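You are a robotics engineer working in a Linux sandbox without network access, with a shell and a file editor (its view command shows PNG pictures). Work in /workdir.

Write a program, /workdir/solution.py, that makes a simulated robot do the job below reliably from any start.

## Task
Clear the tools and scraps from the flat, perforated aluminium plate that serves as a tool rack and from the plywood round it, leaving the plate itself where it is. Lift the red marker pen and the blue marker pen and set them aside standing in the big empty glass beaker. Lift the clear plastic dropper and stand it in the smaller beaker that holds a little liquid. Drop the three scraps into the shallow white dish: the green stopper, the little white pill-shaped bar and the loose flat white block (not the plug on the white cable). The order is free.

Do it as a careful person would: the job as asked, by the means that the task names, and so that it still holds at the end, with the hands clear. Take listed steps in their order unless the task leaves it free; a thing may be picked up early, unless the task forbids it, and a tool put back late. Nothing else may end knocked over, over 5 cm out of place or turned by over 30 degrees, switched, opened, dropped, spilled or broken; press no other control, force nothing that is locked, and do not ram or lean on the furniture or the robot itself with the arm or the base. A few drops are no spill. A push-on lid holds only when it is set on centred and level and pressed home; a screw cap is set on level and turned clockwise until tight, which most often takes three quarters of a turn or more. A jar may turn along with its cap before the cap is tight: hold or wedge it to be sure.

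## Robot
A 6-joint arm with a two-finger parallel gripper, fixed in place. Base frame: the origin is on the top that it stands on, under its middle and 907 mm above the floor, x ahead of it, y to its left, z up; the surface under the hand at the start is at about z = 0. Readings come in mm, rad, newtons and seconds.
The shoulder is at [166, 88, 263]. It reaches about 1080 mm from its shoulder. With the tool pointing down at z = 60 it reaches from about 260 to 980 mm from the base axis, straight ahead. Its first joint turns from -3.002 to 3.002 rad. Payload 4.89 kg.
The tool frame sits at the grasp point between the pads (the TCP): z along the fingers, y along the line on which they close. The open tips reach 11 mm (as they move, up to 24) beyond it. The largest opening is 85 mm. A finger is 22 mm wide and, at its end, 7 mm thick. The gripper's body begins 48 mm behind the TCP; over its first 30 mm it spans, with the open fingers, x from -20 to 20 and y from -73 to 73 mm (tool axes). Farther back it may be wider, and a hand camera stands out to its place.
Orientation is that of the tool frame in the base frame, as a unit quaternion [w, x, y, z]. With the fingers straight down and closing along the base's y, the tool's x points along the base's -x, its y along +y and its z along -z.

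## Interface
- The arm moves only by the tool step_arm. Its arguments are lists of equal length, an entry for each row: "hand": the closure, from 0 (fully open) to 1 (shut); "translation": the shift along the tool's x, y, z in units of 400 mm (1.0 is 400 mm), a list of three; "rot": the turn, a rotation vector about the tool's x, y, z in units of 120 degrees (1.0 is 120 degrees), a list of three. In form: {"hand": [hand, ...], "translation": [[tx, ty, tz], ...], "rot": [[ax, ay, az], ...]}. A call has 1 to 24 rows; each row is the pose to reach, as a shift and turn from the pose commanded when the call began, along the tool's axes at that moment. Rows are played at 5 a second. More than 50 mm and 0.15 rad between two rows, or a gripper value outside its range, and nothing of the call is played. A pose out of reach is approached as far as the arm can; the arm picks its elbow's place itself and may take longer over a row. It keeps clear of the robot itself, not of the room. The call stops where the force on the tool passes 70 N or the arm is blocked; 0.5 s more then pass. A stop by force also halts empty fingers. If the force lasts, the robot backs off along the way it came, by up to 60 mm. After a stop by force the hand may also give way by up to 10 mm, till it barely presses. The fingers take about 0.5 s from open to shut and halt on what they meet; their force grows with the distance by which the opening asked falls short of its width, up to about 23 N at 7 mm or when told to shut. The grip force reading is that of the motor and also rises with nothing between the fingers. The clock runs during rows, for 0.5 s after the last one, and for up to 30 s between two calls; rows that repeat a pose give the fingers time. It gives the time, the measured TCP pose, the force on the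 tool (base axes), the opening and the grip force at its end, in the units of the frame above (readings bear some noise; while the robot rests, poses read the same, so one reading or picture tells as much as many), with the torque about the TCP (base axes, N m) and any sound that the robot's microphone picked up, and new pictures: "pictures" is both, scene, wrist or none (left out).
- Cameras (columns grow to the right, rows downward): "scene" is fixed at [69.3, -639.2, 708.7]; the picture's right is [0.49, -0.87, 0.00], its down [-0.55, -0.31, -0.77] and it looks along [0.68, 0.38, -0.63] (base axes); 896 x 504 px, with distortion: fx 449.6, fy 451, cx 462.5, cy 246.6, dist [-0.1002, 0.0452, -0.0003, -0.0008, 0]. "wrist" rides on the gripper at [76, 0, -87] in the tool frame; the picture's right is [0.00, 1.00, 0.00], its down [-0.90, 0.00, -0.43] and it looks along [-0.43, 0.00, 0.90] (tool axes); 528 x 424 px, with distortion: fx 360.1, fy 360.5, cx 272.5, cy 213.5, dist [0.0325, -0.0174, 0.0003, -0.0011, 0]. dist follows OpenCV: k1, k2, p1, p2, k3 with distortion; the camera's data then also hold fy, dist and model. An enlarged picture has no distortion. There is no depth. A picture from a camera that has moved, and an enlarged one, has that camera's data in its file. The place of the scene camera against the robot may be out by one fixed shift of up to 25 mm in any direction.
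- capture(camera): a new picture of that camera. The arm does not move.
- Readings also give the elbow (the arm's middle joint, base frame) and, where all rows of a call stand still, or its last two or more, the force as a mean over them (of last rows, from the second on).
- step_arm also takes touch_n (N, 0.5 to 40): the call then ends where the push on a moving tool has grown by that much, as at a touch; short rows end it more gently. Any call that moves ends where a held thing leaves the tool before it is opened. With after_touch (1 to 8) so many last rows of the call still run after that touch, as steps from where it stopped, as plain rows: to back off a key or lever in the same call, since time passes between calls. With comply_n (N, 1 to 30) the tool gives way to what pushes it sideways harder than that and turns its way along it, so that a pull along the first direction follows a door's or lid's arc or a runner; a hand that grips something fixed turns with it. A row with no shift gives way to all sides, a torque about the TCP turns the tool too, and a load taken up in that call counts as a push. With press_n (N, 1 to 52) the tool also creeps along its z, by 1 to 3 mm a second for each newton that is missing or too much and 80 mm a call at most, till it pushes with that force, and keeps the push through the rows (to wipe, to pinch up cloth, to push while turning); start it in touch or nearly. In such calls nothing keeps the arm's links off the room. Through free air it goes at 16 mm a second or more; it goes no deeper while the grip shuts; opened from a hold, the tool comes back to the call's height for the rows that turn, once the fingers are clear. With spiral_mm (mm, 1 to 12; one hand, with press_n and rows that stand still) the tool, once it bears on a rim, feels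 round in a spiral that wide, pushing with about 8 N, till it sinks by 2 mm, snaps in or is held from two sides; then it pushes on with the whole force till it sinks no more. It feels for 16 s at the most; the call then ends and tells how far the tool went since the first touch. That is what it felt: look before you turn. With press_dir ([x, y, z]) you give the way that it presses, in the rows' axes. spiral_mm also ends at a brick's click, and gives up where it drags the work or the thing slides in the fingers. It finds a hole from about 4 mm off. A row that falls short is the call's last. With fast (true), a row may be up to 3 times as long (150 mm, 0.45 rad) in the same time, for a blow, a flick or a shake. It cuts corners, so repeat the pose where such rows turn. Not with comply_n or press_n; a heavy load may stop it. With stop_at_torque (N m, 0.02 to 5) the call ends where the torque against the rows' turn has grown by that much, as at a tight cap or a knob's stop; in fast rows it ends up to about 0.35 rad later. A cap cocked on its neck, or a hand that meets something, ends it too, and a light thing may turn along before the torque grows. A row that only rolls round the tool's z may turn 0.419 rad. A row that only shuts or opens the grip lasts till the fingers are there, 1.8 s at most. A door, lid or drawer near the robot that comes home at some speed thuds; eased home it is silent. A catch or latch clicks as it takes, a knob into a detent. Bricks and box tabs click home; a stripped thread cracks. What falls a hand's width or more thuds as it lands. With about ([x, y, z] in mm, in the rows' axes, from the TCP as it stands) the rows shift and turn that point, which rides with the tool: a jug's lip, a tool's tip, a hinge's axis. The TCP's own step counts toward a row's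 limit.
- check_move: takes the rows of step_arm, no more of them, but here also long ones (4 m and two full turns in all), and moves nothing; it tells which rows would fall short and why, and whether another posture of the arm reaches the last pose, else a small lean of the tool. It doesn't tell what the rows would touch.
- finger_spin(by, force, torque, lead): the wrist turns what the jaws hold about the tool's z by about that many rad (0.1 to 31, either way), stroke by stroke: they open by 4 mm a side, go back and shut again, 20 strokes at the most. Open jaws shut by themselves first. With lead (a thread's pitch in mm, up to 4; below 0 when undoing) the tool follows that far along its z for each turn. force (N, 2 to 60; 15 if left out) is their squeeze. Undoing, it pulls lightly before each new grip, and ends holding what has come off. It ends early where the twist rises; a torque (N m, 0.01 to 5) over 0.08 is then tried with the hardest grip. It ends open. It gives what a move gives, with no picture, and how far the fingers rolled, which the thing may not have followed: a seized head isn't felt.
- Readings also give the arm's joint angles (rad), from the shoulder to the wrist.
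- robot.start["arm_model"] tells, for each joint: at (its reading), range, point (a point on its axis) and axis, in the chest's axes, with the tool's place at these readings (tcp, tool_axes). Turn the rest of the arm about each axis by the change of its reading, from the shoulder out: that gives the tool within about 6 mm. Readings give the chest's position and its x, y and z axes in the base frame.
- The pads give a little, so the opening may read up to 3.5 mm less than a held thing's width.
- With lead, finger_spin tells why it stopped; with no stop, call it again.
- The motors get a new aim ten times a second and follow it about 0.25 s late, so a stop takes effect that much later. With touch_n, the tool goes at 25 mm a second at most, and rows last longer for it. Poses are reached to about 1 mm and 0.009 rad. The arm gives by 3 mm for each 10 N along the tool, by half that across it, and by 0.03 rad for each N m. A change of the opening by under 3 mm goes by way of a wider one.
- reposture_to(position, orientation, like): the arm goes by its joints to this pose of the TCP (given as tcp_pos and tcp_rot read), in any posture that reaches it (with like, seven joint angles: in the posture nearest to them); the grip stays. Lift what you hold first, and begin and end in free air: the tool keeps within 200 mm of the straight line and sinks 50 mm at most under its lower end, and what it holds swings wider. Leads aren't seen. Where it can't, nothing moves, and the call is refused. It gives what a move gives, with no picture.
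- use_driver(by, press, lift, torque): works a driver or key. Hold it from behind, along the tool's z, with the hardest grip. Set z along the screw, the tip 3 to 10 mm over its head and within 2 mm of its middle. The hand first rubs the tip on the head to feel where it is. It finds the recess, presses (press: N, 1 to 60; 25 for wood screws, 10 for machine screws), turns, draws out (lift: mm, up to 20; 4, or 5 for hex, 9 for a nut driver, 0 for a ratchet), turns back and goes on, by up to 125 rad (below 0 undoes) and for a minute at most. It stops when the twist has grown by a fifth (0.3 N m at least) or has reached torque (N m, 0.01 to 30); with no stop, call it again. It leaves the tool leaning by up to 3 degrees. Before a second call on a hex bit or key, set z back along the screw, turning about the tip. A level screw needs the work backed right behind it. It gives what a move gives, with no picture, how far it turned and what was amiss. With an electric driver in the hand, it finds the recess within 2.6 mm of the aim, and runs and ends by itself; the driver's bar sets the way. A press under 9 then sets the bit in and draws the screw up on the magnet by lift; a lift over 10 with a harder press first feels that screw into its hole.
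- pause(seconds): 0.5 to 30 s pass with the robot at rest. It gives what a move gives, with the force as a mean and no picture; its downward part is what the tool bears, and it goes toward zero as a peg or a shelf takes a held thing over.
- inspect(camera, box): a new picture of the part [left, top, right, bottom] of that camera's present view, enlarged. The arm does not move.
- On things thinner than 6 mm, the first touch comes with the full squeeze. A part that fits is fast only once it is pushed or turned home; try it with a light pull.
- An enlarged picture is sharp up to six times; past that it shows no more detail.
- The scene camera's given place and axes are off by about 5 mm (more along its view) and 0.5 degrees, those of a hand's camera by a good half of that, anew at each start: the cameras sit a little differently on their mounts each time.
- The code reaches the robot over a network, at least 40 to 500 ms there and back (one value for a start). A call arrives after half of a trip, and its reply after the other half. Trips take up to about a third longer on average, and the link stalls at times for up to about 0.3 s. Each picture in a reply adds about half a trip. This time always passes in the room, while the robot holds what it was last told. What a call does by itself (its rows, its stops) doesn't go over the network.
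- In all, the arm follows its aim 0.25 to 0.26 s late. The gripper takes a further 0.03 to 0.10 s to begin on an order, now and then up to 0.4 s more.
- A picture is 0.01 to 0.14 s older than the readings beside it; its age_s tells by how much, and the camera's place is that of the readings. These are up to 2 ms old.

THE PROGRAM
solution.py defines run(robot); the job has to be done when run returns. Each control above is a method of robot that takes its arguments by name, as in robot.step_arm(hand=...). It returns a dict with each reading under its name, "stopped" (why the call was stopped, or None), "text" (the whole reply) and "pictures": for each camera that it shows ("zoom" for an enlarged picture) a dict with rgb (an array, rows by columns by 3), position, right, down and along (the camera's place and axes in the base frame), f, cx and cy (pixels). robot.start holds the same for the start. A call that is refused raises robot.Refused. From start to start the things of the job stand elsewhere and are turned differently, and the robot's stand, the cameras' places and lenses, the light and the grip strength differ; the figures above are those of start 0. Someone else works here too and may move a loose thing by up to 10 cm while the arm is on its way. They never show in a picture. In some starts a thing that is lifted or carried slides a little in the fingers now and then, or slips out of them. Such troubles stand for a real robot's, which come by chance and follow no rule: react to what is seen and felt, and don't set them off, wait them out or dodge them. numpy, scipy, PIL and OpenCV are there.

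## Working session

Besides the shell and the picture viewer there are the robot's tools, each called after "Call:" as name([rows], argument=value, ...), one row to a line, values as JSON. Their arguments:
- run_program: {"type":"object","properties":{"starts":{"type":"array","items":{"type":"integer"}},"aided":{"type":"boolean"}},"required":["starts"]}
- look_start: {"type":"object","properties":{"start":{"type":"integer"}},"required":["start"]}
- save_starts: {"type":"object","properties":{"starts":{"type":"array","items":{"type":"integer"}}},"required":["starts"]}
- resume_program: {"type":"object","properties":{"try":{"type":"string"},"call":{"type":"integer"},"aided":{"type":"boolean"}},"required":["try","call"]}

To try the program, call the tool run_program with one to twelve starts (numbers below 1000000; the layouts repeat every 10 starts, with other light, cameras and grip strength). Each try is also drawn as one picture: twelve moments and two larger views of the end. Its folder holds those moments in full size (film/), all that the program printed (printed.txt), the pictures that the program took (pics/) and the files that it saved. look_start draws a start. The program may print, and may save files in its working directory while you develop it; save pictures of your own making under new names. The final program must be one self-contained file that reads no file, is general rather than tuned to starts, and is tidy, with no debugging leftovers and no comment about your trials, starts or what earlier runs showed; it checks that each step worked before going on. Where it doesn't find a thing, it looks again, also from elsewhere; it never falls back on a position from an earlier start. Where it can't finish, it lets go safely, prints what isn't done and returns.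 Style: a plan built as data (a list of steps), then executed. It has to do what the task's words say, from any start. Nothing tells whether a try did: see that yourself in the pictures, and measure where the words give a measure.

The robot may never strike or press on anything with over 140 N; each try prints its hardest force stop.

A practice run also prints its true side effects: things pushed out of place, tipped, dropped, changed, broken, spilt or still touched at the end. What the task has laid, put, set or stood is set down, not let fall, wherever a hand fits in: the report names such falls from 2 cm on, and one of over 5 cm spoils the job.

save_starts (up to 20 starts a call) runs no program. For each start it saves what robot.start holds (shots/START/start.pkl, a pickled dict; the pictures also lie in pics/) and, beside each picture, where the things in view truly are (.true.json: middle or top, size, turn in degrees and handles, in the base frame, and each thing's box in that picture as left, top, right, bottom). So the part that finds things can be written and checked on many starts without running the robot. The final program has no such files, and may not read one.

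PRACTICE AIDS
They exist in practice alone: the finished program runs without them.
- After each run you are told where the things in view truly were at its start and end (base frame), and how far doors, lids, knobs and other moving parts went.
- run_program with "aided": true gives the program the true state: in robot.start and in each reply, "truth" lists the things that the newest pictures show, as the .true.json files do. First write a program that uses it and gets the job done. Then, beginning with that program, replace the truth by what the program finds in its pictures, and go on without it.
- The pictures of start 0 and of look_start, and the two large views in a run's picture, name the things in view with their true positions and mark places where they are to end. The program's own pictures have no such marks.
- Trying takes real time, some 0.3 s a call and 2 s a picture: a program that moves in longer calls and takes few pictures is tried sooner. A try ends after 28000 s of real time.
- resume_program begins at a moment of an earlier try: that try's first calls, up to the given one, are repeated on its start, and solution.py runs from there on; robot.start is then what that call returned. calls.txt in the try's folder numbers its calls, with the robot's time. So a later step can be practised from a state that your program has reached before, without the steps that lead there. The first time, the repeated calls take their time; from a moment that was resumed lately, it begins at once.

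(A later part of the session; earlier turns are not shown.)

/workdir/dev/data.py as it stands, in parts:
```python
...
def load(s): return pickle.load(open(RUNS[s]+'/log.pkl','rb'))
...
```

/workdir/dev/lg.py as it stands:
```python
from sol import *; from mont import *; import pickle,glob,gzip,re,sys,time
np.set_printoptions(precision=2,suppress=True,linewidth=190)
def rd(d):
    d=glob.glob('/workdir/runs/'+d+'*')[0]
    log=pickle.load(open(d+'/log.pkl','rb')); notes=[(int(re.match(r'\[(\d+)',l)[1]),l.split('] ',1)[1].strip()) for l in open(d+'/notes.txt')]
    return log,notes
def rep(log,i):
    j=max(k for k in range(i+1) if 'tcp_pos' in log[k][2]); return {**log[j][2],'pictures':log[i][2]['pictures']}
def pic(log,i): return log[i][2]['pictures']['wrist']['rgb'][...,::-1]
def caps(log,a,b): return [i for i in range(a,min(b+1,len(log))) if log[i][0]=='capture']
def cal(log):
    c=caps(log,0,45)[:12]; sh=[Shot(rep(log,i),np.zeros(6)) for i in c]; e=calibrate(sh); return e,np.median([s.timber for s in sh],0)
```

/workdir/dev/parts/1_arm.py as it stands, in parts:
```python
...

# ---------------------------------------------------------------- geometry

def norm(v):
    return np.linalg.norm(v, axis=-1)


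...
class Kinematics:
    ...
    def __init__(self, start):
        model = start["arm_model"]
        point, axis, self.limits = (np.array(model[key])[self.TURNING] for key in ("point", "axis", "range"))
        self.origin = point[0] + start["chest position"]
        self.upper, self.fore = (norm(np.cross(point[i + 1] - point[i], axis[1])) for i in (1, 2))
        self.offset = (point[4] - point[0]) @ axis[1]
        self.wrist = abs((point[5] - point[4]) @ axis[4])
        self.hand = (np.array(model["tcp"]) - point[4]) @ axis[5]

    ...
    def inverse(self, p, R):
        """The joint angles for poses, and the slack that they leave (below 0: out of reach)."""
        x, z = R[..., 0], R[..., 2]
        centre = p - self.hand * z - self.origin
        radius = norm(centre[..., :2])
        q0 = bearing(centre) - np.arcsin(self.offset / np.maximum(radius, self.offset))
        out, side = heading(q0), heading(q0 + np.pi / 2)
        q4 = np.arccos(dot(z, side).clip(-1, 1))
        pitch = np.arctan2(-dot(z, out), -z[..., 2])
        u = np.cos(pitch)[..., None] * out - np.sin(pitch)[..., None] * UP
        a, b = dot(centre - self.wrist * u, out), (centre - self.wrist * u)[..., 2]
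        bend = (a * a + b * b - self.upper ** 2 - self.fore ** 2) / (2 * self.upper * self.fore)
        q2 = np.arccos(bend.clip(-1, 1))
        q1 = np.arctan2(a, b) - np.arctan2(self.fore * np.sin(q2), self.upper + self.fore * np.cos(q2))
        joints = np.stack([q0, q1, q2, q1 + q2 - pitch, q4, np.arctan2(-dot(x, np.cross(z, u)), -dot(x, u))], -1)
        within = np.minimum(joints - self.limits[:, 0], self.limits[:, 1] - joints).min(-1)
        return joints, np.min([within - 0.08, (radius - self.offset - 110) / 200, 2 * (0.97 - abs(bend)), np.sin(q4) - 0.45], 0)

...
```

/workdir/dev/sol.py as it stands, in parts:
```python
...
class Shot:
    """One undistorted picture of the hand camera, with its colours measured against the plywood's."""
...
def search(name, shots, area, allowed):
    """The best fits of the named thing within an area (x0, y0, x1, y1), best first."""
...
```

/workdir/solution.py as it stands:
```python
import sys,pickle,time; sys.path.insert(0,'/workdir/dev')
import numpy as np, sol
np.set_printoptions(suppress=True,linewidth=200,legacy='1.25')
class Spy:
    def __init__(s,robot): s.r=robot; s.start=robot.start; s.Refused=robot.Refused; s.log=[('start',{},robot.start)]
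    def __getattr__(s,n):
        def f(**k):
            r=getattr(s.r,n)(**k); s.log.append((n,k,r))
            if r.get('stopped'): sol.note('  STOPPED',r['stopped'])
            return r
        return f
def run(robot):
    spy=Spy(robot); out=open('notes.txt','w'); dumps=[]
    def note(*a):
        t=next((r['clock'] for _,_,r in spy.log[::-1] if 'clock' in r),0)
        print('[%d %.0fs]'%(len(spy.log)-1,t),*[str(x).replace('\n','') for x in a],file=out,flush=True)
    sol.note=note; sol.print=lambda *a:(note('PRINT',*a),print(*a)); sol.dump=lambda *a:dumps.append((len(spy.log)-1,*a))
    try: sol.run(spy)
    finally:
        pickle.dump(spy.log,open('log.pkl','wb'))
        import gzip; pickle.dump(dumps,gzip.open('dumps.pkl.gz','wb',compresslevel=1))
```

```bash
cd /workdir/dev && cat > t7.py <<'E'
from lg import *
q0,L=pickle.load(open('/workdir/runs/008_start12/log.pkl','rb'))
log,notes=rd('007_start12')
st=log[0][2]
print(st['arm_model']['range'], st['joint angles'])
print(q0)
n=0
for p,R,q,r in L:
    t=r['text']
    if 'every row is in reach' not in r:
        print(np.round(q,2), t.replace('\n',' | ')[:260])
print([k for k in L[0][3]], L[0][3]['text'])
E
python t7.py; ls ../runs/008_start12; cat ../runs/007_start12/notes.txt
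```

```text
[[-2.96706, 2.96706], [-1.65806, 1.95477], [0.0, 0.0], [0.03491, 2.86234], [-1.15192, 4.76475], [-2.96706, 2.96706], [-3.05433, 3.05433]] [-1.482, 0.162, 0.0, 1.649, 1.812, 1.571, -1.482]
[-1.48  0.16  1.65  1.81  1.57 -1.48]
[-2.33 -0.34  2.56  1.17  0.65  0.42] would fall short: row 13, 14, 15, 16, 17, 18, 19, 20, 21, 22, 23, 24 (row 13: the arm would meet the robot's body; short by 9.0 mm and 0.105 rad; no clear posture reaches the last pose from here; it does with the tool turned by [-0.07, 0.017, -0.244] rad about
[-1.53  0.28  2.26  3.14  0.97  2.45] would fall short: row 20, 21, 22, 23, 24 (row 20: joint 6 at its end (1 is at the shoulder); short by 1.0 mm and 1.309 rad; another posture of the arm reaches the last pose)
[-1.72  0.8   2.48  4.14  0.74  2.57] would fall short: row 19, 20, 21, 22, 23, 24 (row 19: joint 6 at its end (1 is at the shoulder); short by 2.0 mm and 1.361 rad; another posture of the arm reaches the last pose)
[-1.05  0.5   1.43  1.39  2.23  2.36] would fall short: row 24 (row 24: joint 6 at its end (1 is at the shoulder); short by 0.0 mm and 0.96 rad; another posture of the arm reaches the last pose)
[-1.39  0.74  1.62  2.77  0.7   2.09] would fall short: row 23, 24 (row 23: joint 6 at its end (1 is at the shoulder); short by 1.0 mm and 1.1 rad; another posture of the arm reaches the last pose)
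[-1.14  0.25  2.3   3.15  1.13  2.58] would fall short: row 21, 22, 23, 24 (row 21: joint 6 at its end (1 is at the shoulder); short by 2.0 mm and 1.047 rad; another posture of the arm reaches the last pose)
[-1.41  0.72  2.24  3.87  1.05  2.77] would fall short: row 19, 20, 21, 22, 23, 24 (row 19: joint 6 at its end (1 is at the shoulder); short by 1.0 mm and 1.257 rad; another posture of the arm reaches the last pose)
[-0.96  0.18  2.47  3.36  1.15  2.7 ] would fall short: row 22, 23, 24 (row 22: joint 6 at its end (1 is at the shoulder); short by 2.0 mm and 0.768 rad; another posture of the arm reaches the last pose)
[-0.84  1.04  0.76  0.98  1.96  2.8 ] would fall short: row 22, 23, 24 (row 22: joint 6 at its end (1 is at the shoulder); short by 1.0 mm and 0.908 rad; another posture of the arm reaches the last pose)
[-1.26  0.71  1.69  3.25  0.98  2.68] would fall short: row 21, 22, 23, 24 (row 21: joint 6 at its end (1 is at the shoulder); short by 1.0 mm and 1.03 rad; another posture of the arm reaches the last pose)
[-1.13  0.4   2.69  3.8   1.25  2.79] would fall short: row 20, 21, 22, 23, 24 (row 20: joint 6 at its end (1 is at the shoulder); short by 2.0 mm and 1.012 rad; another posture of the arm reaches the last pose)
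[-1.22  1.01  1.59  3.71  1.06  2.9 ] would fall short: row 20, 21, 22, 23, 24 (row 20: joint 6 at its end (1 is at the shoulder); short by 2.0 mm and 1.065 rad; another posture of the arm reaches the last pose)
[-1.68  0.26  2.24  3.19  1.23  2.76] would fall short: row 18, 19, 20, 21, 22, 23, 24 (row 18: joint 6 at its end (1 is at the shoulder); short by 2.0 mm and 1.414 rad; another posture of the arm reaches the last pose)
[-1.8   0.82  2.44  4.13  0.73  2.58] would fall short: row 19, 20, 21, 22, 23, 24 (row 19: joint 6 at its end (1 is at the shoulder); short by 3.0 mm and 1.361 rad; another posture of the arm reaches the last pose)
[-1.56  0.06  2.27  2.36  0.73  1.61] would fall short: row 24 (row 24: joint 6 at its end (1 is at the shoulder); short by 1.0 mm and 1.222 rad; another posture of the arm reaches the last pose)
[-1.38  0.67  1.98  3.47  1.34  2.93] would fall short: row 18, 19, 20, 21, 22, 23, 24 (row 18: joint 6 at its end (1 is at the shoulder); short by 2.0 mm and 1.309 rad; another posture of the arm reaches the last pose)
[-1.49  0.45  2.03  3.28  1.24  2.84] would fall short: row 18, 19, 20, 21, 22, 23, 24 (row 18: joint 6 at its end (1 is at the shoulder); short by 2.0 mm and 1.361 rad; another posture of the arm reaches the last pose)
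[-0.84  0.35  2.06  1.65  2.13  2.63] would fall short: row 24 (row 24: joint 6 at its end (1 is at the shoulder); short by 2.0 mm and 0.733 rad; another posture of the arm reaches the last pose)
[-1.08  0.36  2.07  1.5   2.06  2.81] would fall short: row 21, 22, 23, 24 (row 21: joint 6 at its end (1 is at the shoulder); short by 3.0 mm and 1.222 rad; another posture of the arm reaches the last pose)
[-1.    0.58  1.61  1.14  2.13  2.85] would fall short: row 22, 23, 24 (row 22: joint 6 at its end (1 is at the shoulder); short by 2.0 mm and 0.942 rad; another posture of the arm reaches the last pose)
[-1.88  0.65  2.03  2.98  0.53  1.91] would fall short: row 21, 22, 23, 24 (row 21: joint 6 at its end (1 is at the shoulder); short by 2.0 mm and 1.449 rad; another posture of the arm reaches the last pose)
[-1.45  0.73  2.    3.57  1.24  2.86] would fall short: row 18, 19, 20, 21, 22, 23, 24 (row 18: joint 6 at its end (1 is at the shoulder); short by 2.0 mm and 1.361 rad; another posture of the arm reaches the last pose)
[-1.42  0.63  2.29  3.86  1.17  2.86] would fall short: row 19, 20, 21, 22, 23, 24 (row 19: joint 6 at its end (1 is at the shoulder); short by 1.0 mm and 1.187 rad; another posture of the arm reaches the last pose)
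[-1.63  0.28  2.27  2.52  0.76  1.53] would fall short: row 24 (row 24: joint 6 at its end (1 is at the shoulder); short by 1.0 mm and 1.309 rad; another posture of the arm reaches the last pose)
[-0.96  0.23  2.38  3.3   1.03  2.58] would fall short: row 23, 24 (row 23: joint 6 at its end (1 is at the shoulder); short by 2.0 mm and 0.733 rad; another posture of the arm reaches the last pose)
[-1.14  0.84  1.16  1.52  2.16  2.32] would fall short: row 23, 24 (row 23: joint 6 at its end (1 is at the shoulder); short by 2.0 mm and 1.169 rad; another posture of the arm reaches the last pose)
[-1.37  0.79  2.5   4.04  0.69  2.45] would fall short: row 22, 23, 24 (row 22: joint 6 at its end (1 is at the shoulder); short by 3.0 mm and 0.925 rad; another posture of the arm reaches the last pose)
[-0.87  0.89  1.4   2.71  2.63 -2.04] would fall short: row 23, 24 (row 23: the arm would meet the robot's body; short by 15.0 mm and 0.052 rad; no clear posture reaches the last pose from here; it does with the tool turned by [-0.07, -0.087, 0.227] rad about the base axes)
[-1.48  0.38  1.94  3.02  1.37  2.9 ] would fall short: row 18, 19, 20, 21, 22, 23, 24 (row 18: joint 6 at its end (1 is at the shoulder); short by 1.0 mm and 1.326 rad; another posture of the arm reaches the last pose)
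[-1.11  0.74  1.16  1.35  2.21  2.37] would fall short: row 23, 24 (row 23: joint 6 at its end (1 is at the shoulder); short by 1.0 mm and 1.134 rad; another posture of the arm reaches the last pose)
[-1.87  0.19  2.52  2.06  0.71 -2.36] would fall short: row 24 (row 24: the arm would meet the robot's body; short by 8.0 mm and 0.035 rad; no clear posture reaches the last pose from here; it does with the tool turned by [-0.14, -0.017, -0.227] rad about the base axes)
[-1.16  0.53  2.05  3.31  1.2   2.76] would fall short: row 20, 21, 22, 23, 24 (row 20: joint 6 at its end (1 is at the shoulder); short by 1.0 mm and 1.1 rad; another posture of the arm reaches the last pose)
[-1.61  0.49  2.44  2.98  0.59  1.63] would fall short: row 24 (row 24: joint 6 at its end (1 is at the shoulder); short by 2.0 mm and 1.134 rad; another posture of the arm reaches the last pose)
[-0.78  0.72  1.34  1.15  2.13  2.75] would fall short: row 24 (row 24: joint 6 at its end (1 is at the shoulder); short by 2.0 mm and 0.559 rad; another posture of the arm reaches the last pose)
[-1.43  0.57  1.67  2.44  0.86  1.87] would fall short: row 24 (row 24: joint 6 at its end (1 is at the shoulder); short by 1.0 mm and 1.169 rad; another posture of the arm reaches the last pose)
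[-1.15  0.24  2.36  3.41  0.86  2.58] would fall short: row 22, 23, 24 (row 22: joint 6 at its end (1 is at the shoulder); short by 2.0 mm and 0.873 rad; another posture of the arm reaches the last pose)
[-1.33  0.49  2.15  3.42  1.31  2.88] would fall short: row 19, 20, 21, 22, 23, 24 (row 19: joint 6 at its end (1 is at the shoulder); short by 1.0 mm and 1.169 rad; another posture of the arm reaches the last pose)
[-0.63  0.52  2.04  3.12  2.63  0.94] would fall short: row 23, 24 (row 23: the arm would meet the robot's body; short by 7.0 mm and 0.052 rad; no clear posture reaches the last pose from here; it does with the tool turned by [0.192, 0.017, -0.175] rad about the base axes)
['stopped', 'text', 'every row is in reach', 'truth', 'pictures'] every row is in reach
calls.txt
film
film.png
log.pkl
pics
printed.txt
solution.py
[20 41s] find dish [(array([ 727., -389.,   10.]), 0.83), (array([ 745., -393.,   10.]), 0.32), (array([670.,  -9.,  10.]), 0.27)]
[20 41s] find big beaker [(array([ 272., -316.,   48.]), 0.68), (array([956., -32.,  48.]), 0.46), (array([957., -18.,  48.]), 0.46)]
[20 41s] find small beaker [(array([ 451., -572.,   36.]), 0.66), (array([ 237., -330.,   36.]), 0.46), (array([ 236., -318.,   36.]), 0.46)]
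[20 41s] find red pen [(array([ 847., -205.,   21.]), 0.77), (array([ 847., -205.,   21.]), 0.76), (array([ 832., -219.,   21.]), 0.25)]
[20 41s] find blue pen [(array([ 824., -336.,    8.]), 0.77), (array([ 824., -336.,    8.]), 0.77), (array([ 829., -313.,    8.]), 0.25)]
[20 41s] find dropper [(array([ 811., -211.,    5.]), 0.74), (array([ 811., -211.,    4.]), 0.73), (array([ 794., -228.,    6.]), 0.3)]
[20 41s] find stopper [(array([ 888., -224.,   20.]), 0.4), (array([ 888., -224.,   20.]), 0.39), (array([ 888., -224.,   18.]), 0.39)]
[20 41s] find block [(array([ 696., -198.,    4.]), 0.92), (array([ 832., -297.,    8.]), 0.45), (array([ 823., -335.,    9.]), 0.42)]
[20 41s] find bar [(array([ 971., -244.,    5.]), 0.85), (array([974., -68.,  16.]), 0.64), (array([ 570., -331.,    4.]), 0.59)]
[27 80s] examine stopper [ 887.4 -224.    20.1] [0.44 0.9  0.  ] 0.83 0.62
[27 80s] grasp stopper [ 887.1 -224.1   49.1] [-0.44 -0.9  -0.01] [ 0.01  0.   -1.  ] gap 26.1 sink 7.0 cost 0.6 Hold(first=-9.200000000000001, last=9.200000000000001, width=13, crosswise=False, foot=0, cost=0.0)
[31 95s] hover stopper [-1.  -0.6  0. ] 0.78 0.54 gap 26.6
[33 101s] lowered None [ 0.6 -1.   6.6] [0.2, 0.1, -0.3] tipz 18.1
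[34 103s] shut 14.4 30.1 [0.3, 0.2, -0.1] tipz 17.5
[38 108s] sight dish [ 727.8 -389.2    9.5] [ 0.4 -0.1  0. ] 0.7
[40 111s] over dish [-0.7  0.4  0. ] 0.6
[42 116s]   STOPPED stopped in row 7: the force on the tool changed by as much as was asked; the commanded pose now lies on the row's line, as far along as the tool got
[42 116s] laid 4.891138820852738 [0.6, -0.5, 0.4] 14.4
[55 133s] examine block [ 696.4 -198.1    3. ] [0.53 0.85 0.  ] 0.96 0.93
[55 133s] grasp block [ 697.6 -195.    27.5] [-0.51 -0.85  0.09] [-0.05 -0.08 -1.  ] gap 29.7 sink 5.0 cost 3.4 Hold(first=-16.0, last=16.0, width=20, crosswise=False, foot=0, cost=0.0)
[55 133s] PRINT block: there is too little room for the fingers
[63 150s] examine bar [ 970.2 -244.4    5.4] [0.83 0.56 0.  ] 0.95 0.92
[63 150s] grasp bar [ 967.2 -246.7   28.1] [-0.85 -0.4  -0.34] [ 0.26  0.25 -0.93] gap 24.2 sink 3.1 cost 13.8 Hold(first=-10, last=10, width=8.5, crosswise=False, foot=0, cost=0.0)
[63 150s] PRINT bar: there is too little room for the fingers
[71 168s] examine blue pen [ 824.5 -336.4    9.5] [ 0.22  0.98 -0.  ] 0.9 0.81
[71 168s] grasp blue pen [ 835.3 -283.3   32.4] [ 0.21  0.94 -0.25] [-0.01 -0.26 -0.97] gap 29.8 sink 5.0 cost 1.0 Hold(first=30, last=54, width=16.6, crosswise=False, foot=-1, cost=0.0)
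[75 187s] hover blue pen [ 1.8 -0.1 -0.5] 0.66 0.55 gap 30.4
[77 193s] lowered None [ 1.6 -0.2  4.7] [0.6, 0.1, -1.1] tipz 0.7
[78 195s] shut 17.0 28.9 [-0.3, 0.1, 0.5] tipz 0.5
[83 206s] sight big beaker [ 272.2 -316.2   47.5] [0.2 0.3 0. ] 0.86
[84 206s] in hand [-48.1  -0.   31.5] [ 0.97  0.   -0.26] -> [-41.5  -1.7  30.8] [ 0.97  0.02 -0.23] 0.44
[84 206s] placing [[ 311. -317.  237.] [ 311. -317.  209.] [ 312. -317.  191.] [ 284. -317.  124.]] [ 0.79 -0.01 -0.61] [ 0.39 -0.01  0.92] 1.8
[84 206s] route 0.9 0.69
[88 218s] stood None [0.4, 0.2, 0.1] 17.0
[99 232s] standing [ 287.4 -315.8   70.9] [0.3  0.   0.95] 0.46
[106 245s] examine red pen [ 846.9 -203.5   20.9] [-0.71 -0.71 -0.  ] 0.88 0.78
[106 245s] grasp red pen [ 807.6 -242.7   43.8] [-0.69 -0.68 -0.25] [ 0.18  0.18 -0.97] gap 29.6 sink 5.0 cost 0.0 Hold(first=30, last=54, width=16.6, crosswise=False, foot=-1, cost=0.0)
[110 256s] hover red pen [ 1.7 -0.8 -0.4] 0.72 0.57 gap 29.4
[112 262s] lowered None [1.1 0.1 4.4] [-0.7, -0.3, -0.4] tipz 13.4
[113 264s] shut 16.8 28.9 [-0.5, -1.1, -0.3] tipz 12.8
[117 272s] sight big beaker [ 272.2 -316.9   47.5] [-0.1 -0.7  0. ] 0.79
[118 272s] in hand [-49.1   0.   31.6] [ 0.97  0.   -0.25] -> [-49.7  -1.3  19.4] [ 1.    0.01 -0.  ] 0.37
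[118 272s] placing [[ 270. -329.  289.] [ 270. -329.  213.] [ 272. -340.  193.] [ 265. -340.  128.]] [ 0.9   0.26 -0.35] [0.11 0.01 0.99] 4.1
[120 280s] PRINT red pen: the arm did not get where it was sent
```

```bash
cd /workdir/dev && cat ../runs/008_start12/solution.py; cat > t7.py <<'E'
from lg import *
q0,L=pickle.load(open('/workdir/runs/008_start12/log.pkl','rb'))
ok=np.array([q for p,R,q,r in L if 'every row is in reach' in r])
print(ok.min(0),ok.max(0))
print(ok[ok[:,0]<-1.7]); print(ok[ok[:,4]>2.4]); print(ok[ok[:,4]<0.62])
log,notes=rd('007_start12')
for i in (119,120): print(log[i][2]['text'])
print(log[0][2]['text'])
E
python t7.py
```

```text
import sys,pickle; sys.path.insert(0,'/workdir/dev')
from sol import *
def run(robot):
    arm=Arm(robot); k=arm.kinematics; rng=np.random.default_rng(1); out=[]
    p0,R0=arm.pose; q0=arm.joints
    while len(out)<260:
        p=rng.uniform((200,-660,120),(600,-230,290)); t=rng.uniform(.7,1.35); a=rng.uniform(-np.pi,np.pi)
        z=heading(a)*np.sin(t)-UP*np.cos(t); x=unit(UP-z*z[2])*rng.choice([1,1,-1]); R=frame(x,z)
        q,s=k.inverse(p,R)
        if s<0.03: continue
        P,RR,_=k.forward(q0+(q-q0)*np.linspace(0,1,25)[1:,None])
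        try: r=robot.check_move(hand=[0.8]*24,translation=((P-p0)@R0/400).tolist(),rot=(Rotation.from_matrix(R0.T@RR).as_rotvec()/np.radians(120)).tolist())
        except robot.Refused as e: r={'text':'REFUSED '+str(e)}
        out.append((p,R,q,r))
    pickle.dump((q0,out),open('log.pkl','wb'))
[-1.9  -0.25  0.32  0.28  0.5  -2.9 ] [-0.31  1.35  2.74  4.6   2.64  2.71]
[[-1.71 -0.09  2.34  1.58  1.13  0.5 ]
 [-1.7   0.56  1.68  1.6   0.87  0.72]
 [-1.79 -0.22  2.63  1.75  0.54 -2.31]
 [-1.71  0.35  2.16  2.06  0.69 -2.13]
 [-1.79  0.98  2.08  4.22  0.87 -0.27]
 [-1.83 -0.11  2.34  1.97  0.91 -2.  ]
 [-1.9   0.4   1.78  1.53  0.61 -2.32]
 [-1.71  0.61  2.2   3.6   0.81 -0.6 ]
 [-1.73  0.51  2.04  3.    0.93 -0.9 ]
 [-1.73  0.69  1.41  1.53  1.07  0.65]
 [-1.76  0.47  1.65  1.35  0.6   0.71]
 [-1.75  0.68  1.6   1.22  0.75  0.38]
 [-1.73  0.66  1.56  1.64  0.82  0.81]]
[[-0.43  0.51  2.04  3.23  2.56  0.79]
 [-0.74  0.77  2.03  3.47  2.41  0.75]
 [-0.66  0.37  2.61  2.97  2.6   1.59]
 [-0.59  0.32  1.94  1.47  2.4  -0.63]
 [-0.84  0.85  1.53  3.21  2.64  0.67]
 [-0.9   0.49  1.78  2.22  2.43 -1.51]
 [-0.6   0.02  2.31  2.41  2.41 -1.68]
 [-0.42  0.64  1.4   0.98  2.54 -0.44]
 [-0.62  0.39  1.79  0.96  2.43 -0.27]
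 [-1.23  0.54  1.91  3.1   2.45 -2.35]
 [-0.55  0.27  2.61  3.06  2.58  1.36]
 [-0.79  0.74  1.66  3.22  2.52 -2.5 ]
 [-1.    0.33  2.12  2.22  2.63  1.83]
 [-0.85  0.89  1.58  3.41  2.55 -2.59]
 [-0.31  0.66  2.13  3.73  2.6  -2.59]
 [-0.84  1.    0.7   1.08  2.6  -0.88]
 [-0.91  0.35  1.97  1.15  2.48 -0.32]
 [-1.06  0.88  1.24  1.82  2.42 -1.19]
 [-0.81  0.44  2.    2.39  2.42 -1.5 ]
 [-0.61  0.53  1.65  1.94  2.41 -1.26]
 [-0.93  0.5   1.66  1.48  2.56 -0.81]
 [-0.39  0.59  1.77  1.61  2.46 -0.69]
 [-0.71  0.7   2.13  3.98  2.47 -2.81]
 [-1.    0.78  1.06  1.27  2.41 -0.86]
 [-0.38  0.6   1.67  1.93  2.51 -1.17]
 [-0.85  0.81  2.5   3.89  2.6   0.92]
 [-1.07  0.44  1.89  1.82  2.56 -0.99]
 [-0.98  0.54  2.13  3.39  2.55  0.76]
 [-0.93  1.02  1.05  1.47  2.54  2.28]
 [-0.85  0.68  1.71  1.4   2.62 -0.52]
 [-0.88  0.48  1.95  1.77  2.61 -0.83]]
[[-1.62 -0.25  2.47  1.6   0.5  -2.26]
 [-1.79 -0.22  2.63  1.75  0.54 -2.31]
 [-1.5   0.92  1.2   1.45  0.56  0.82]
 [-1.49  0.67  1.77  2.35  0.55  1.47]
 [-1.1   0.61  2.05  2.51  0.57 -1.75]
 [-1.9   0.4   1.78  1.53  0.61 -2.32]
 [-1.07  0.58  1.47  0.93  0.6   0.39]
 [-1.35  1.08  0.94  1.09  0.55 -2.58]
 [-1.13  0.19  2.13  2.19  0.55  1.41]
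 [-1.17  0.58  1.92  2.05  0.57  1.04]
 [-1.76  0.47  1.65  1.35  0.6   0.71]
 [-1.41  0.35  1.96  1.67  0.55  0.85]]
clock: 279.1
tcp_pos: [285.9, -283.1, 302.4]
tcp_rot: [-0.06, 0.81, 0.261, 0.521]
contact_force: [0.7, -0.1, 0.5]
moment: [0.0, 0.02, -0.01]
finger_gap: 16.8
finger_force: 28.8
joint angles: [-1.861, -0.124, 0.0, 2.213, 1.173, 0.831, 0.281]
elbow: [81.9, 48.8, 686.6]
joints allow a turn about the tool's z of: [2.793, -3.316]
chest position: [0.1, -0.1, 262.9]
chest axes: [[1.0, 0.0, 0.0], [0.0, 1.0, 0.0], [0.0, 0.0, 1.0]]
clock: 279.9
tcp_pos: [285.2, -288.3, 302.4]
tcp_rot: [-0.064, 0.812, 0.24, 0.528]
contact_force: [0.8, -0.1, -0.9]
moment: [0.01, -0.03, 0.02]
finger_gap: 16.8
finger_force: 29.1
joint angles: [-1.869, -0.113, 0.0, 2.211, 1.168, 0.813, 0.304]
elbow: [80.0, 45.2, 687.4]
out of reach, approached as far as the arm can: row 1 (row 1: the arm would meet the robot's body; short by 8.0 mm and 0.07 rad)
joints allow a turn about the tool's z of: [2.618, -3.316]
chest position: [0.1, -0.1, 262.9]
chest axes: [[1.0, 0.0, 0.0], [0.0, 1.0, 0.0], [0.0, 0.0, 1.0]]
clock: 0.0
tcp_pos: [242.5, -535.0, 346.7]
tcp_rot: [0.0, 0.0, 1.0, 0.0]
contact_force: [0.6, 0.7, -0.4]
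moment: [-0.03, 0.02, -0.03]
finger_gap: 85.1
finger_force: 0.0
joint angles: [-1.482, 0.162, 0.0, 1.649, 1.812, 1.571, -1.482]
elbow: [72.9, -69.4, 683.1]
chest position: [0.1, -0.1, 262.9]
chest axes: [[1.0, 0.0, 0.0], [0.0, 1.0, 0.0], [0.0, 0.0, 1.0]]
```

View /workdir/runs/007_start12/film.png

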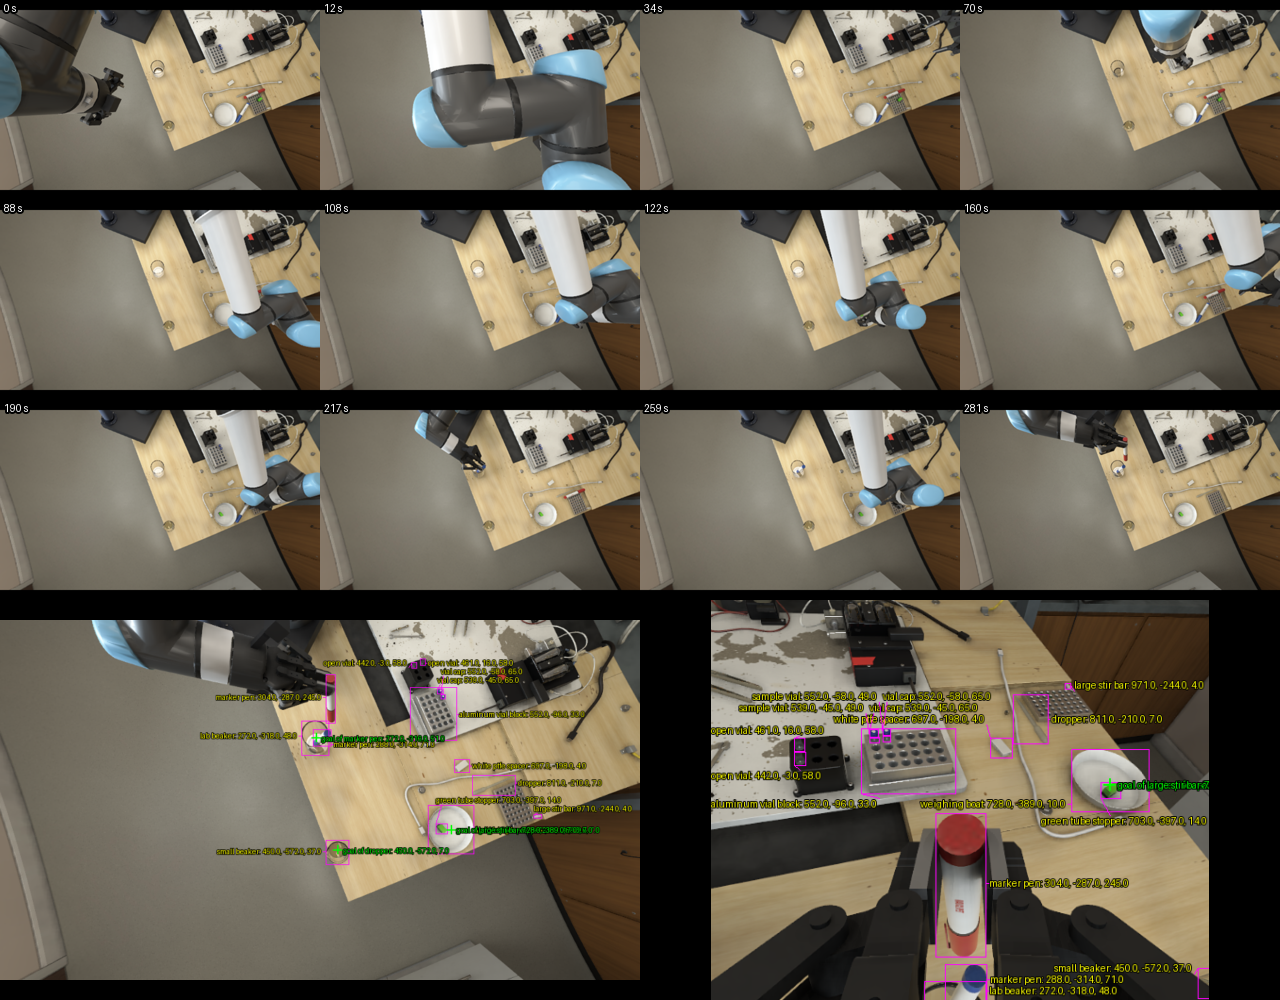

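```bash
cd /workdir/dev && cat mont.py t6.py; cat > t8.py <<'E'
from lg import *
ims=[]
for d in ['006_start13','007_start10','007_start11','007_start14','007_start15','007_start16','007_start18','007_start19']:
    log,notes=rd(d)
    name=None
    for i,t in notes:
        if t.startswith('grasp'): name=t.split('[')[0][6:].strip()
        if t.startswith('placing') and name=='dropper':
            c=caps(log,i+1,i+8)[0]
            ims.append(cv2.resize(pic(log,c)[150:,170:380],None,fx=1.8,fy=1.8,interpolation=cv2.INTER_CUBIC))
print(len(ims))
while len(ims)%4: ims.append(ims[0]*0)
cv2.imwrite('m0.png',np.vstack([np.hstack(ims[i:i+4]) for i in range(0,len(ims),4)]))
E
python t8.py
```

```text
import sys,cv2,numpy as np
def mont(ims,cols,out,labels=None,scale=1):
    ims=[cv2.imread(i) if isinstance(i,str) else i for i in ims]
    ims=[np.dstack([i]*3) if i.ndim==2 else i for i in ims]
    if scale!=1: ims=[cv2.resize(i,None,fx=scale,fy=scale,interpolation=cv2.INTER_AREA if scale<1 else cv2.INTER_CUBIC) for i in ims]
    h=max(i.shape[0] for i in ims);w=max(i.shape[1] for i in ims)
    rows=-(-len(ims)//cols)
    M=np.zeros((rows*h,cols*w,3),np.uint8)
    for k,i in enumerate(ims):
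        i=i.copy()
        if labels: cv2.putText(i,str(labels[k]),(4,16),0,0.55,(0,0,255),2)
        M[k//cols*h:k//cols*h+i.shape[0],k%cols*w:k%cols*w+i.shape[1]]=i
    cv2.imwrite(out,M)
if __name__=='__main__':
    fs=sys.argv[4:]
    mont(fs,int(sys.argv[2]),sys.argv[1],[f.split('/')[-1][:-4] for f in fs],float(sys.argv[3]))
from lg import *
for d in sorted(glob.glob('/workdir/runs/%s*'%sys.argv[1])):
    d=d.split('/')[-1]
    try: log,notes=rd(d)
    except Exception: continue
    for i,l in notes:
        if l.startswith('in hand'):
            o=[]
            for j in caps(log,i-1,i+5):
                r=rep(log,j); p,R=pose_of(r)
                c=[t for t in log[j][2]['truth'] if t['name'] in ('marker pen','dropper') and norm(np.array(t['centre'])-p)<90]
                if c:
                    t=min(c,key=lambda t:norm(np.array(t['centre'])-p)); o.append('%s'%((np.array(t['centre'])-p)@R).round(0))
                else: o.append('-')
            print(d[-2:],i,re.sub(r'\s+',' ',l[8:]),' true',*o)
8
```

View /workdir/dev/m0.png

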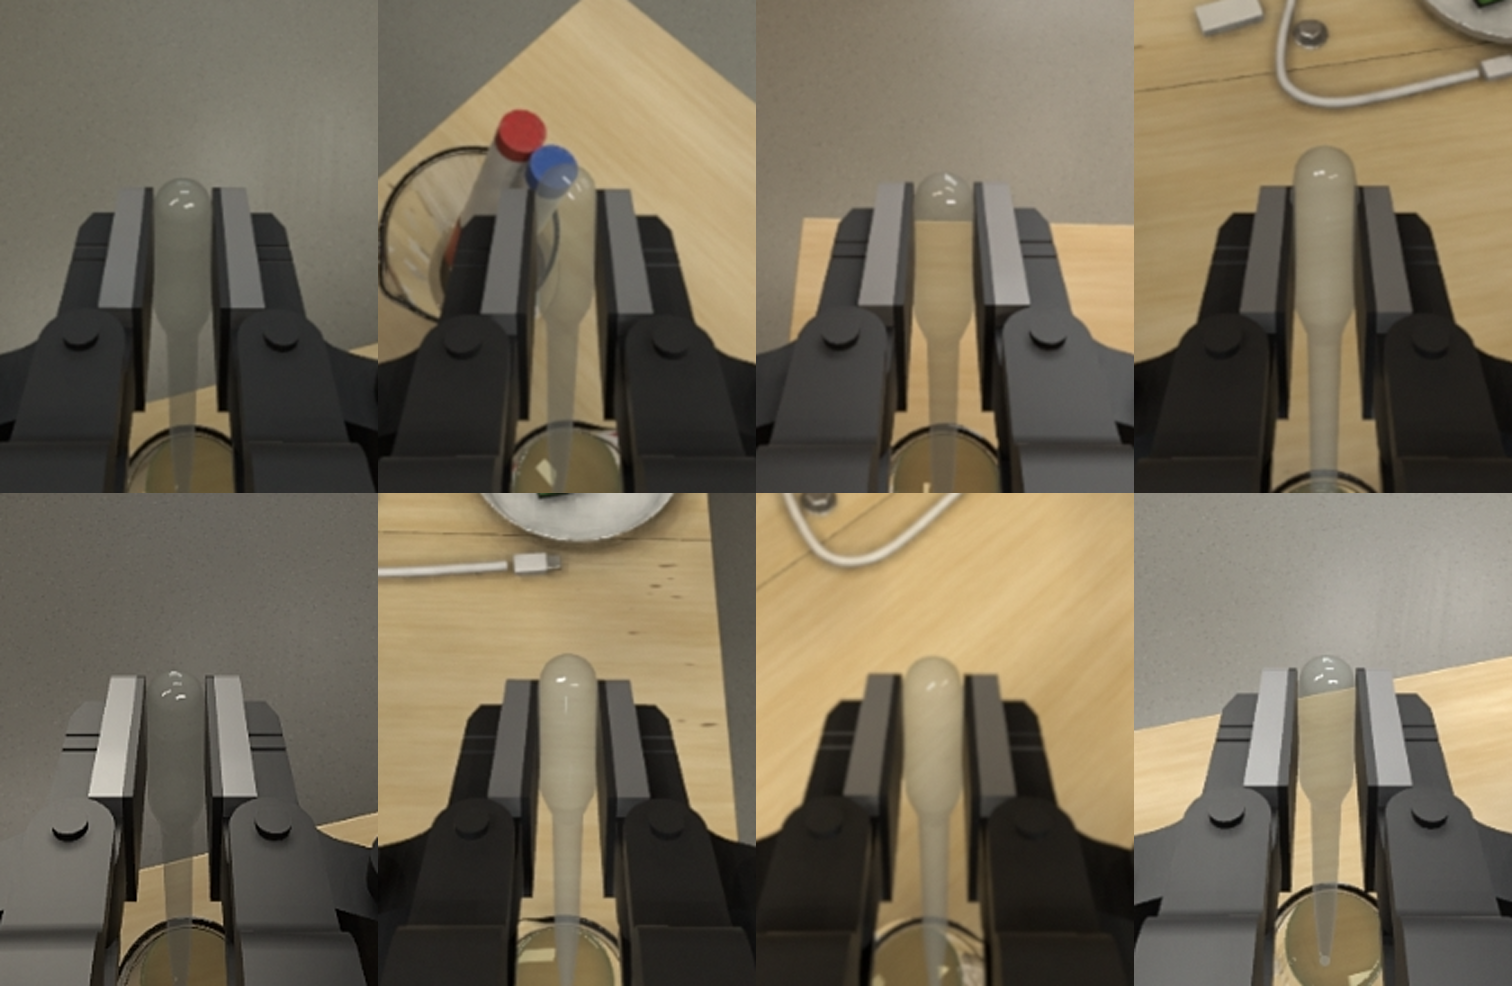

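```bash
cd /workdir/dev && cat > t8.py <<'E'
from lg import *
ims=[]
for d in ['006_start13','007_start10','007_start11','007_start14','007_start15','007_start16','007_start18','007_start19']:
    log,notes=rd(d)
    i=[i for i,t in notes if t.startswith('laid')][-1]
    c=caps(log,i+1,i+12)[0]
    ims.append(pic(log,c)[20:320,120:420])
cv2.imwrite('m0.png',np.vstack([np.hstack(ims[i:i+4]) for i in range(0,len(ims),4)]))
E
python t8.py; python t6.py 007
```

```text
10 103 [-48.3 0. 31.3] [ 0.97 -0. -0.26] -> [-51. 0.3 15.5] [ 1. -0. 0.03] 0.36  true [-49.  -2.  32.] [-49.  -2.  32.] [-49.  -1.  32.] [-49.  -2.  31.]
10 137 [-47.4 0. 32.8] [ 0.97 0. -0.24] -> [-45.5 -0.1 34.3] [ 0.96 0. -0.27] 0.43  true [-47.   1.  36.] [-47.   1.  36.] [-47.   1.  36.]
10 173 [-56.5 -0. 36.9] [-0.97 0. 0.25] -> [-44.1 -0. 52.6] [-0.86 -0. 0.51] 0.53  true [-57.   1.  37.] [-57.   1.  37.] [-57.   1.  37.] [-57.   1.  37.]
11 122 [-48.5 -0. 31.4] [ 0.97 0. -0.25] -> [-46.1 -0.9 30. ] [ 0.97 0.01 -0.24] 0.43  true [-49.  -2.  32.] [-49.  -2.  32.] [-48.  -1.  32.] [-48.  -1.  32.]
11 156 [49.4 -0. 31.6] [ 0.97 -0. 0.25] -> [47.1 -0.6 36.7] [ 0.94 -0.01 0.34] 0.52  true [50. -1. 30.] [50. -1. 31.] [50. -1. 30.]
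11 191 [-57.9 0. 35.2] [-0.97 0. 0.25] -> [-49. -0. 47.9] [-0.89 0. 0.46] 0.48  true [-61.  -0.  29.] [-61.  -0.  29.] [-60.  -0.  29.] [-60.  -0.  28.]
12 84 [-48.1 -0. 31.5] [ 0.97 0. -0.26] -> [-41.5 -1.7 30.8] [ 0.97 0.02 -0.23] 0.44  true [-48.  -1.  33.] [-47.  -1.  33.] [-47.  -2.  37.] [-48.  -1.  36.]
12 118 [-49.1 0. 31.6] [ 0.97 0. -0.25] -> [-49.7 -1.3 19.4] [ 1. 0.01 -0. ] 0.37  true [-46.  -1.  41.] [-46.  -1.  42.]
14 102 [-49.7 -0. 31.8] [ 0.97 -0. -0.26] -> [-51.6 0.1 19.9] [ 1. -0. -0.05] 0.37  true [-50.  -1.  31.] [-51.  -1.  32.] [-51.  -1.  32.] [-50.  -2.  32.]
14 147 [-52.9 0. 26.4] [-0.99 -0. 0.14] -> [-40.8 -0. 25.3] [-0.99 0. 0.11] 0.37  true [-54.  -0.  24.] [-54.  -0.  24.] [-54.  -1.  24.] [-53.   0.  23.]
15 122 [-48.8 0. 31. ] [ 0.97 -0. -0.25] -> [-44.4 0. 28.7] [ 0.98 -0. -0.21] 0.37  true [-49.  -2.  31.] [-49.  -2.  31.] [-50.  -2.  31.] [-49.  -1.  32.]
15 156 [-50.1 0. 31.3] [ 0.97 -0. -0.24] -> [-44.8 0.1 28.5] [ 0.99 -0. -0.17] 0.37  true [-50.  -1.  31.] [-51.  -2.  31.] [-50.  -1.  31.]
15 192 [-59.2 -0. 35.3] [-0.97 0. 0.24] -> [-52.1 -0.2 46.3] [-0.91 0. 0.42] 0.49  true [-61.   1.  32.] [-62.   0.  32.] [-61.  -0.  32.] [-61.  -0.  32.]
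16 122 [-48.9 -0. 31.2] [ 0.97 -0. -0.26] -> [-50.8 0.6 18.3] [ 1. -0. -0.02] 0.37  true [-50.  -1.  31.] [-50.  -1.  31.] [-50.  -2.  31.] [-50.  -2.  31.]
16 168 [-54.7 0. 33.9] [-0.98 -0. 0.22] -> [-54.8 -0.2 33.4] [-0.98 -0.01 0.21] 0.43  true [-56.   0.  31.] [-56.   0.  31.] [-56.   0.  32.] [-56.   1.  31.]
18 123 [-49.2 -0. 31.6] [ 0.97 -0. -0.25] -> [-46. -0.3 29.8] [ 0.98 -0. -0.2 ] 0.37  true [-50.  -1.  32.] [-50.  -1.  32.] [-50.  -2.  32.] [-50.  -1.  32.]
18 158 [-44.6 -0. 29.8] [ 0.97 0. -0.24] -> [-44. -1.6 28.8] [ 0.97 0.02 -0.23] 0.41  true [-45.  -2.  30.] [-45.  -2.  30.] [-45.  -1.  29.]
18 196 [-58.5 0. 37.2] [-0.97 -0. 0.25] -> [-48.6 -0.2 50.2] [-0.89 -0. 0.47] 0.52  true [-59.  -2.  37.] [-59.  -2.  37.] [-59.  -1.  37.] [-59.  -2.  37.]
19 85 [-48.4 0. 30. ] [ 0.97 0. -0.24] -> [-42.4 -0.2 27.6] [ 0.98 0. -0.18] 0.42  true [-49.  -1.  29.] [-49.  -1.  29.] [-49.  -1.  30.] [-48.  -2.  30.]
19 119 [-49.8 0. 31.7] [ 0.97 0. -0.25] -> [-44.9 -0.5 29. ] [ 0.99 0.01 -0.17] 0.38  true [-50.  -2.  30.] [-50.  -2.  30.] [-51.  -1.  30.]
19 155 [-59.5 -0. 43.4] [-0.96 -0. 0.29] -> [-51.2 0.3 54.6] [-0.88 0. 0.47] 0.49  true [-60.   2.  42.] [-60.   2.  42.] [-60.   2.  43.] [-60.   1.  42.]
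```

View /workdir/dev/m0.png

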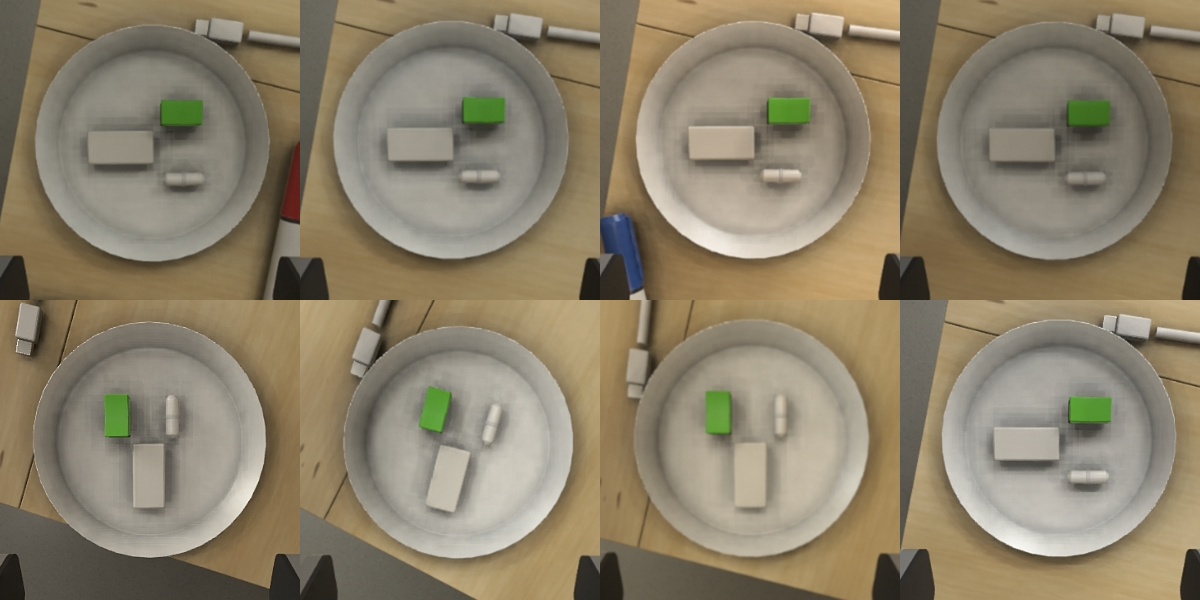

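```bash
cd /workdir/dev && cat > t9.py <<'E'
from lg import *
for d in ['006_start13','007_start10','007_start11','007_start14','007_start15','007_start16','007_start18','007_start19']:
    log,notes=rd(d); e,timber=cal(log)
    name=None; out=[]
    for i,t in notes:
        if t.startswith('grasp'): name=t.split('[')[0][6:].strip()
        if t.startswith('sight dish'): c=np.array(re.findall(r'-?[\d.]+',t.split(']')[0]),float)
        if t.startswith('laid'):
            s=Shot(rep(log,caps(log,i+1,i+12)[0]),e,timber)
            o=name+':'
            for n in ('stopper','block','bar'):
                f=search(n,[s],np.tile(c[:2],2)+[-60,-60,60,60],lambda g:norm((g-c)[:,:2])<55)
                o+=' %.2f/%.2f'%(f[0].score,f[0].merit) if f else ' ---------'
            out.append(o)
    print(d,' | '.join(out),flush=True)
E
time python t9.py
```

```text
006_start13 stopper: 0.83/0.82 0.47/0.25 0.44/0.26 | block: 0.83/0.82 0.79/0.76 0.52/0.37 | bar: 0.83/0.83 0.82/0.81 0.76/0.68
007_start10 stopper: 0.83/0.82 0.48/0.26 0.53/0.27 | block: 0.83/0.82 0.78/0.75 0.50/0.34 | bar: 0.83/0.82 0.81/0.80 0.78/0.73
007_start11 stopper: 0.83/0.82 0.38/0.21 0.44/0.23 | block: 0.83/0.83 0.85/0.82 0.56/0.31 | bar: 0.83/0.83 0.84/0.83 0.82/0.78
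007_start14 stopper: 0.83/0.82 0.45/0.24 0.45/0.30 | bar: 0.83/0.82 0.42/0.21 0.77/0.73 | block: 0.83/0.82 0.82/0.81 0.80/0.77
007_start15 stopper: 0.83/0.82 0.43/0.21 0.51/0.29 | block: 0.83/0.82 0.81/0.80 0.47/0.27 | bar: 0.83/0.82 0.83/0.81 0.81/0.77
007_start16 stopper: 0.83/0.82 0.47/0.25 0.51/0.30 | block: 0.82/0.82 0.78/0.76 0.47/0.30 | bar: 0.83/0.83 0.82/0.79 0.76/0.71
007_start18 stopper: 0.83/0.81 0.43/0.21 0.53/0.32 | block: 0.83/0.82 0.74/0.68 0.47/0.27 | bar: 0.83/0.82 0.73/0.71 0.70/0.57
007_start19 stopper: 0.83/0.82 0.46/0.25 0.49/0.34 | block: 0.83/0.82 0.80/0.78 0.50/0.29 | bar: 0.83/0.82 0.83/0.82 0.79/0.75
real	0m36.847s
user	0m55.917s
sys	0m1.011s
```

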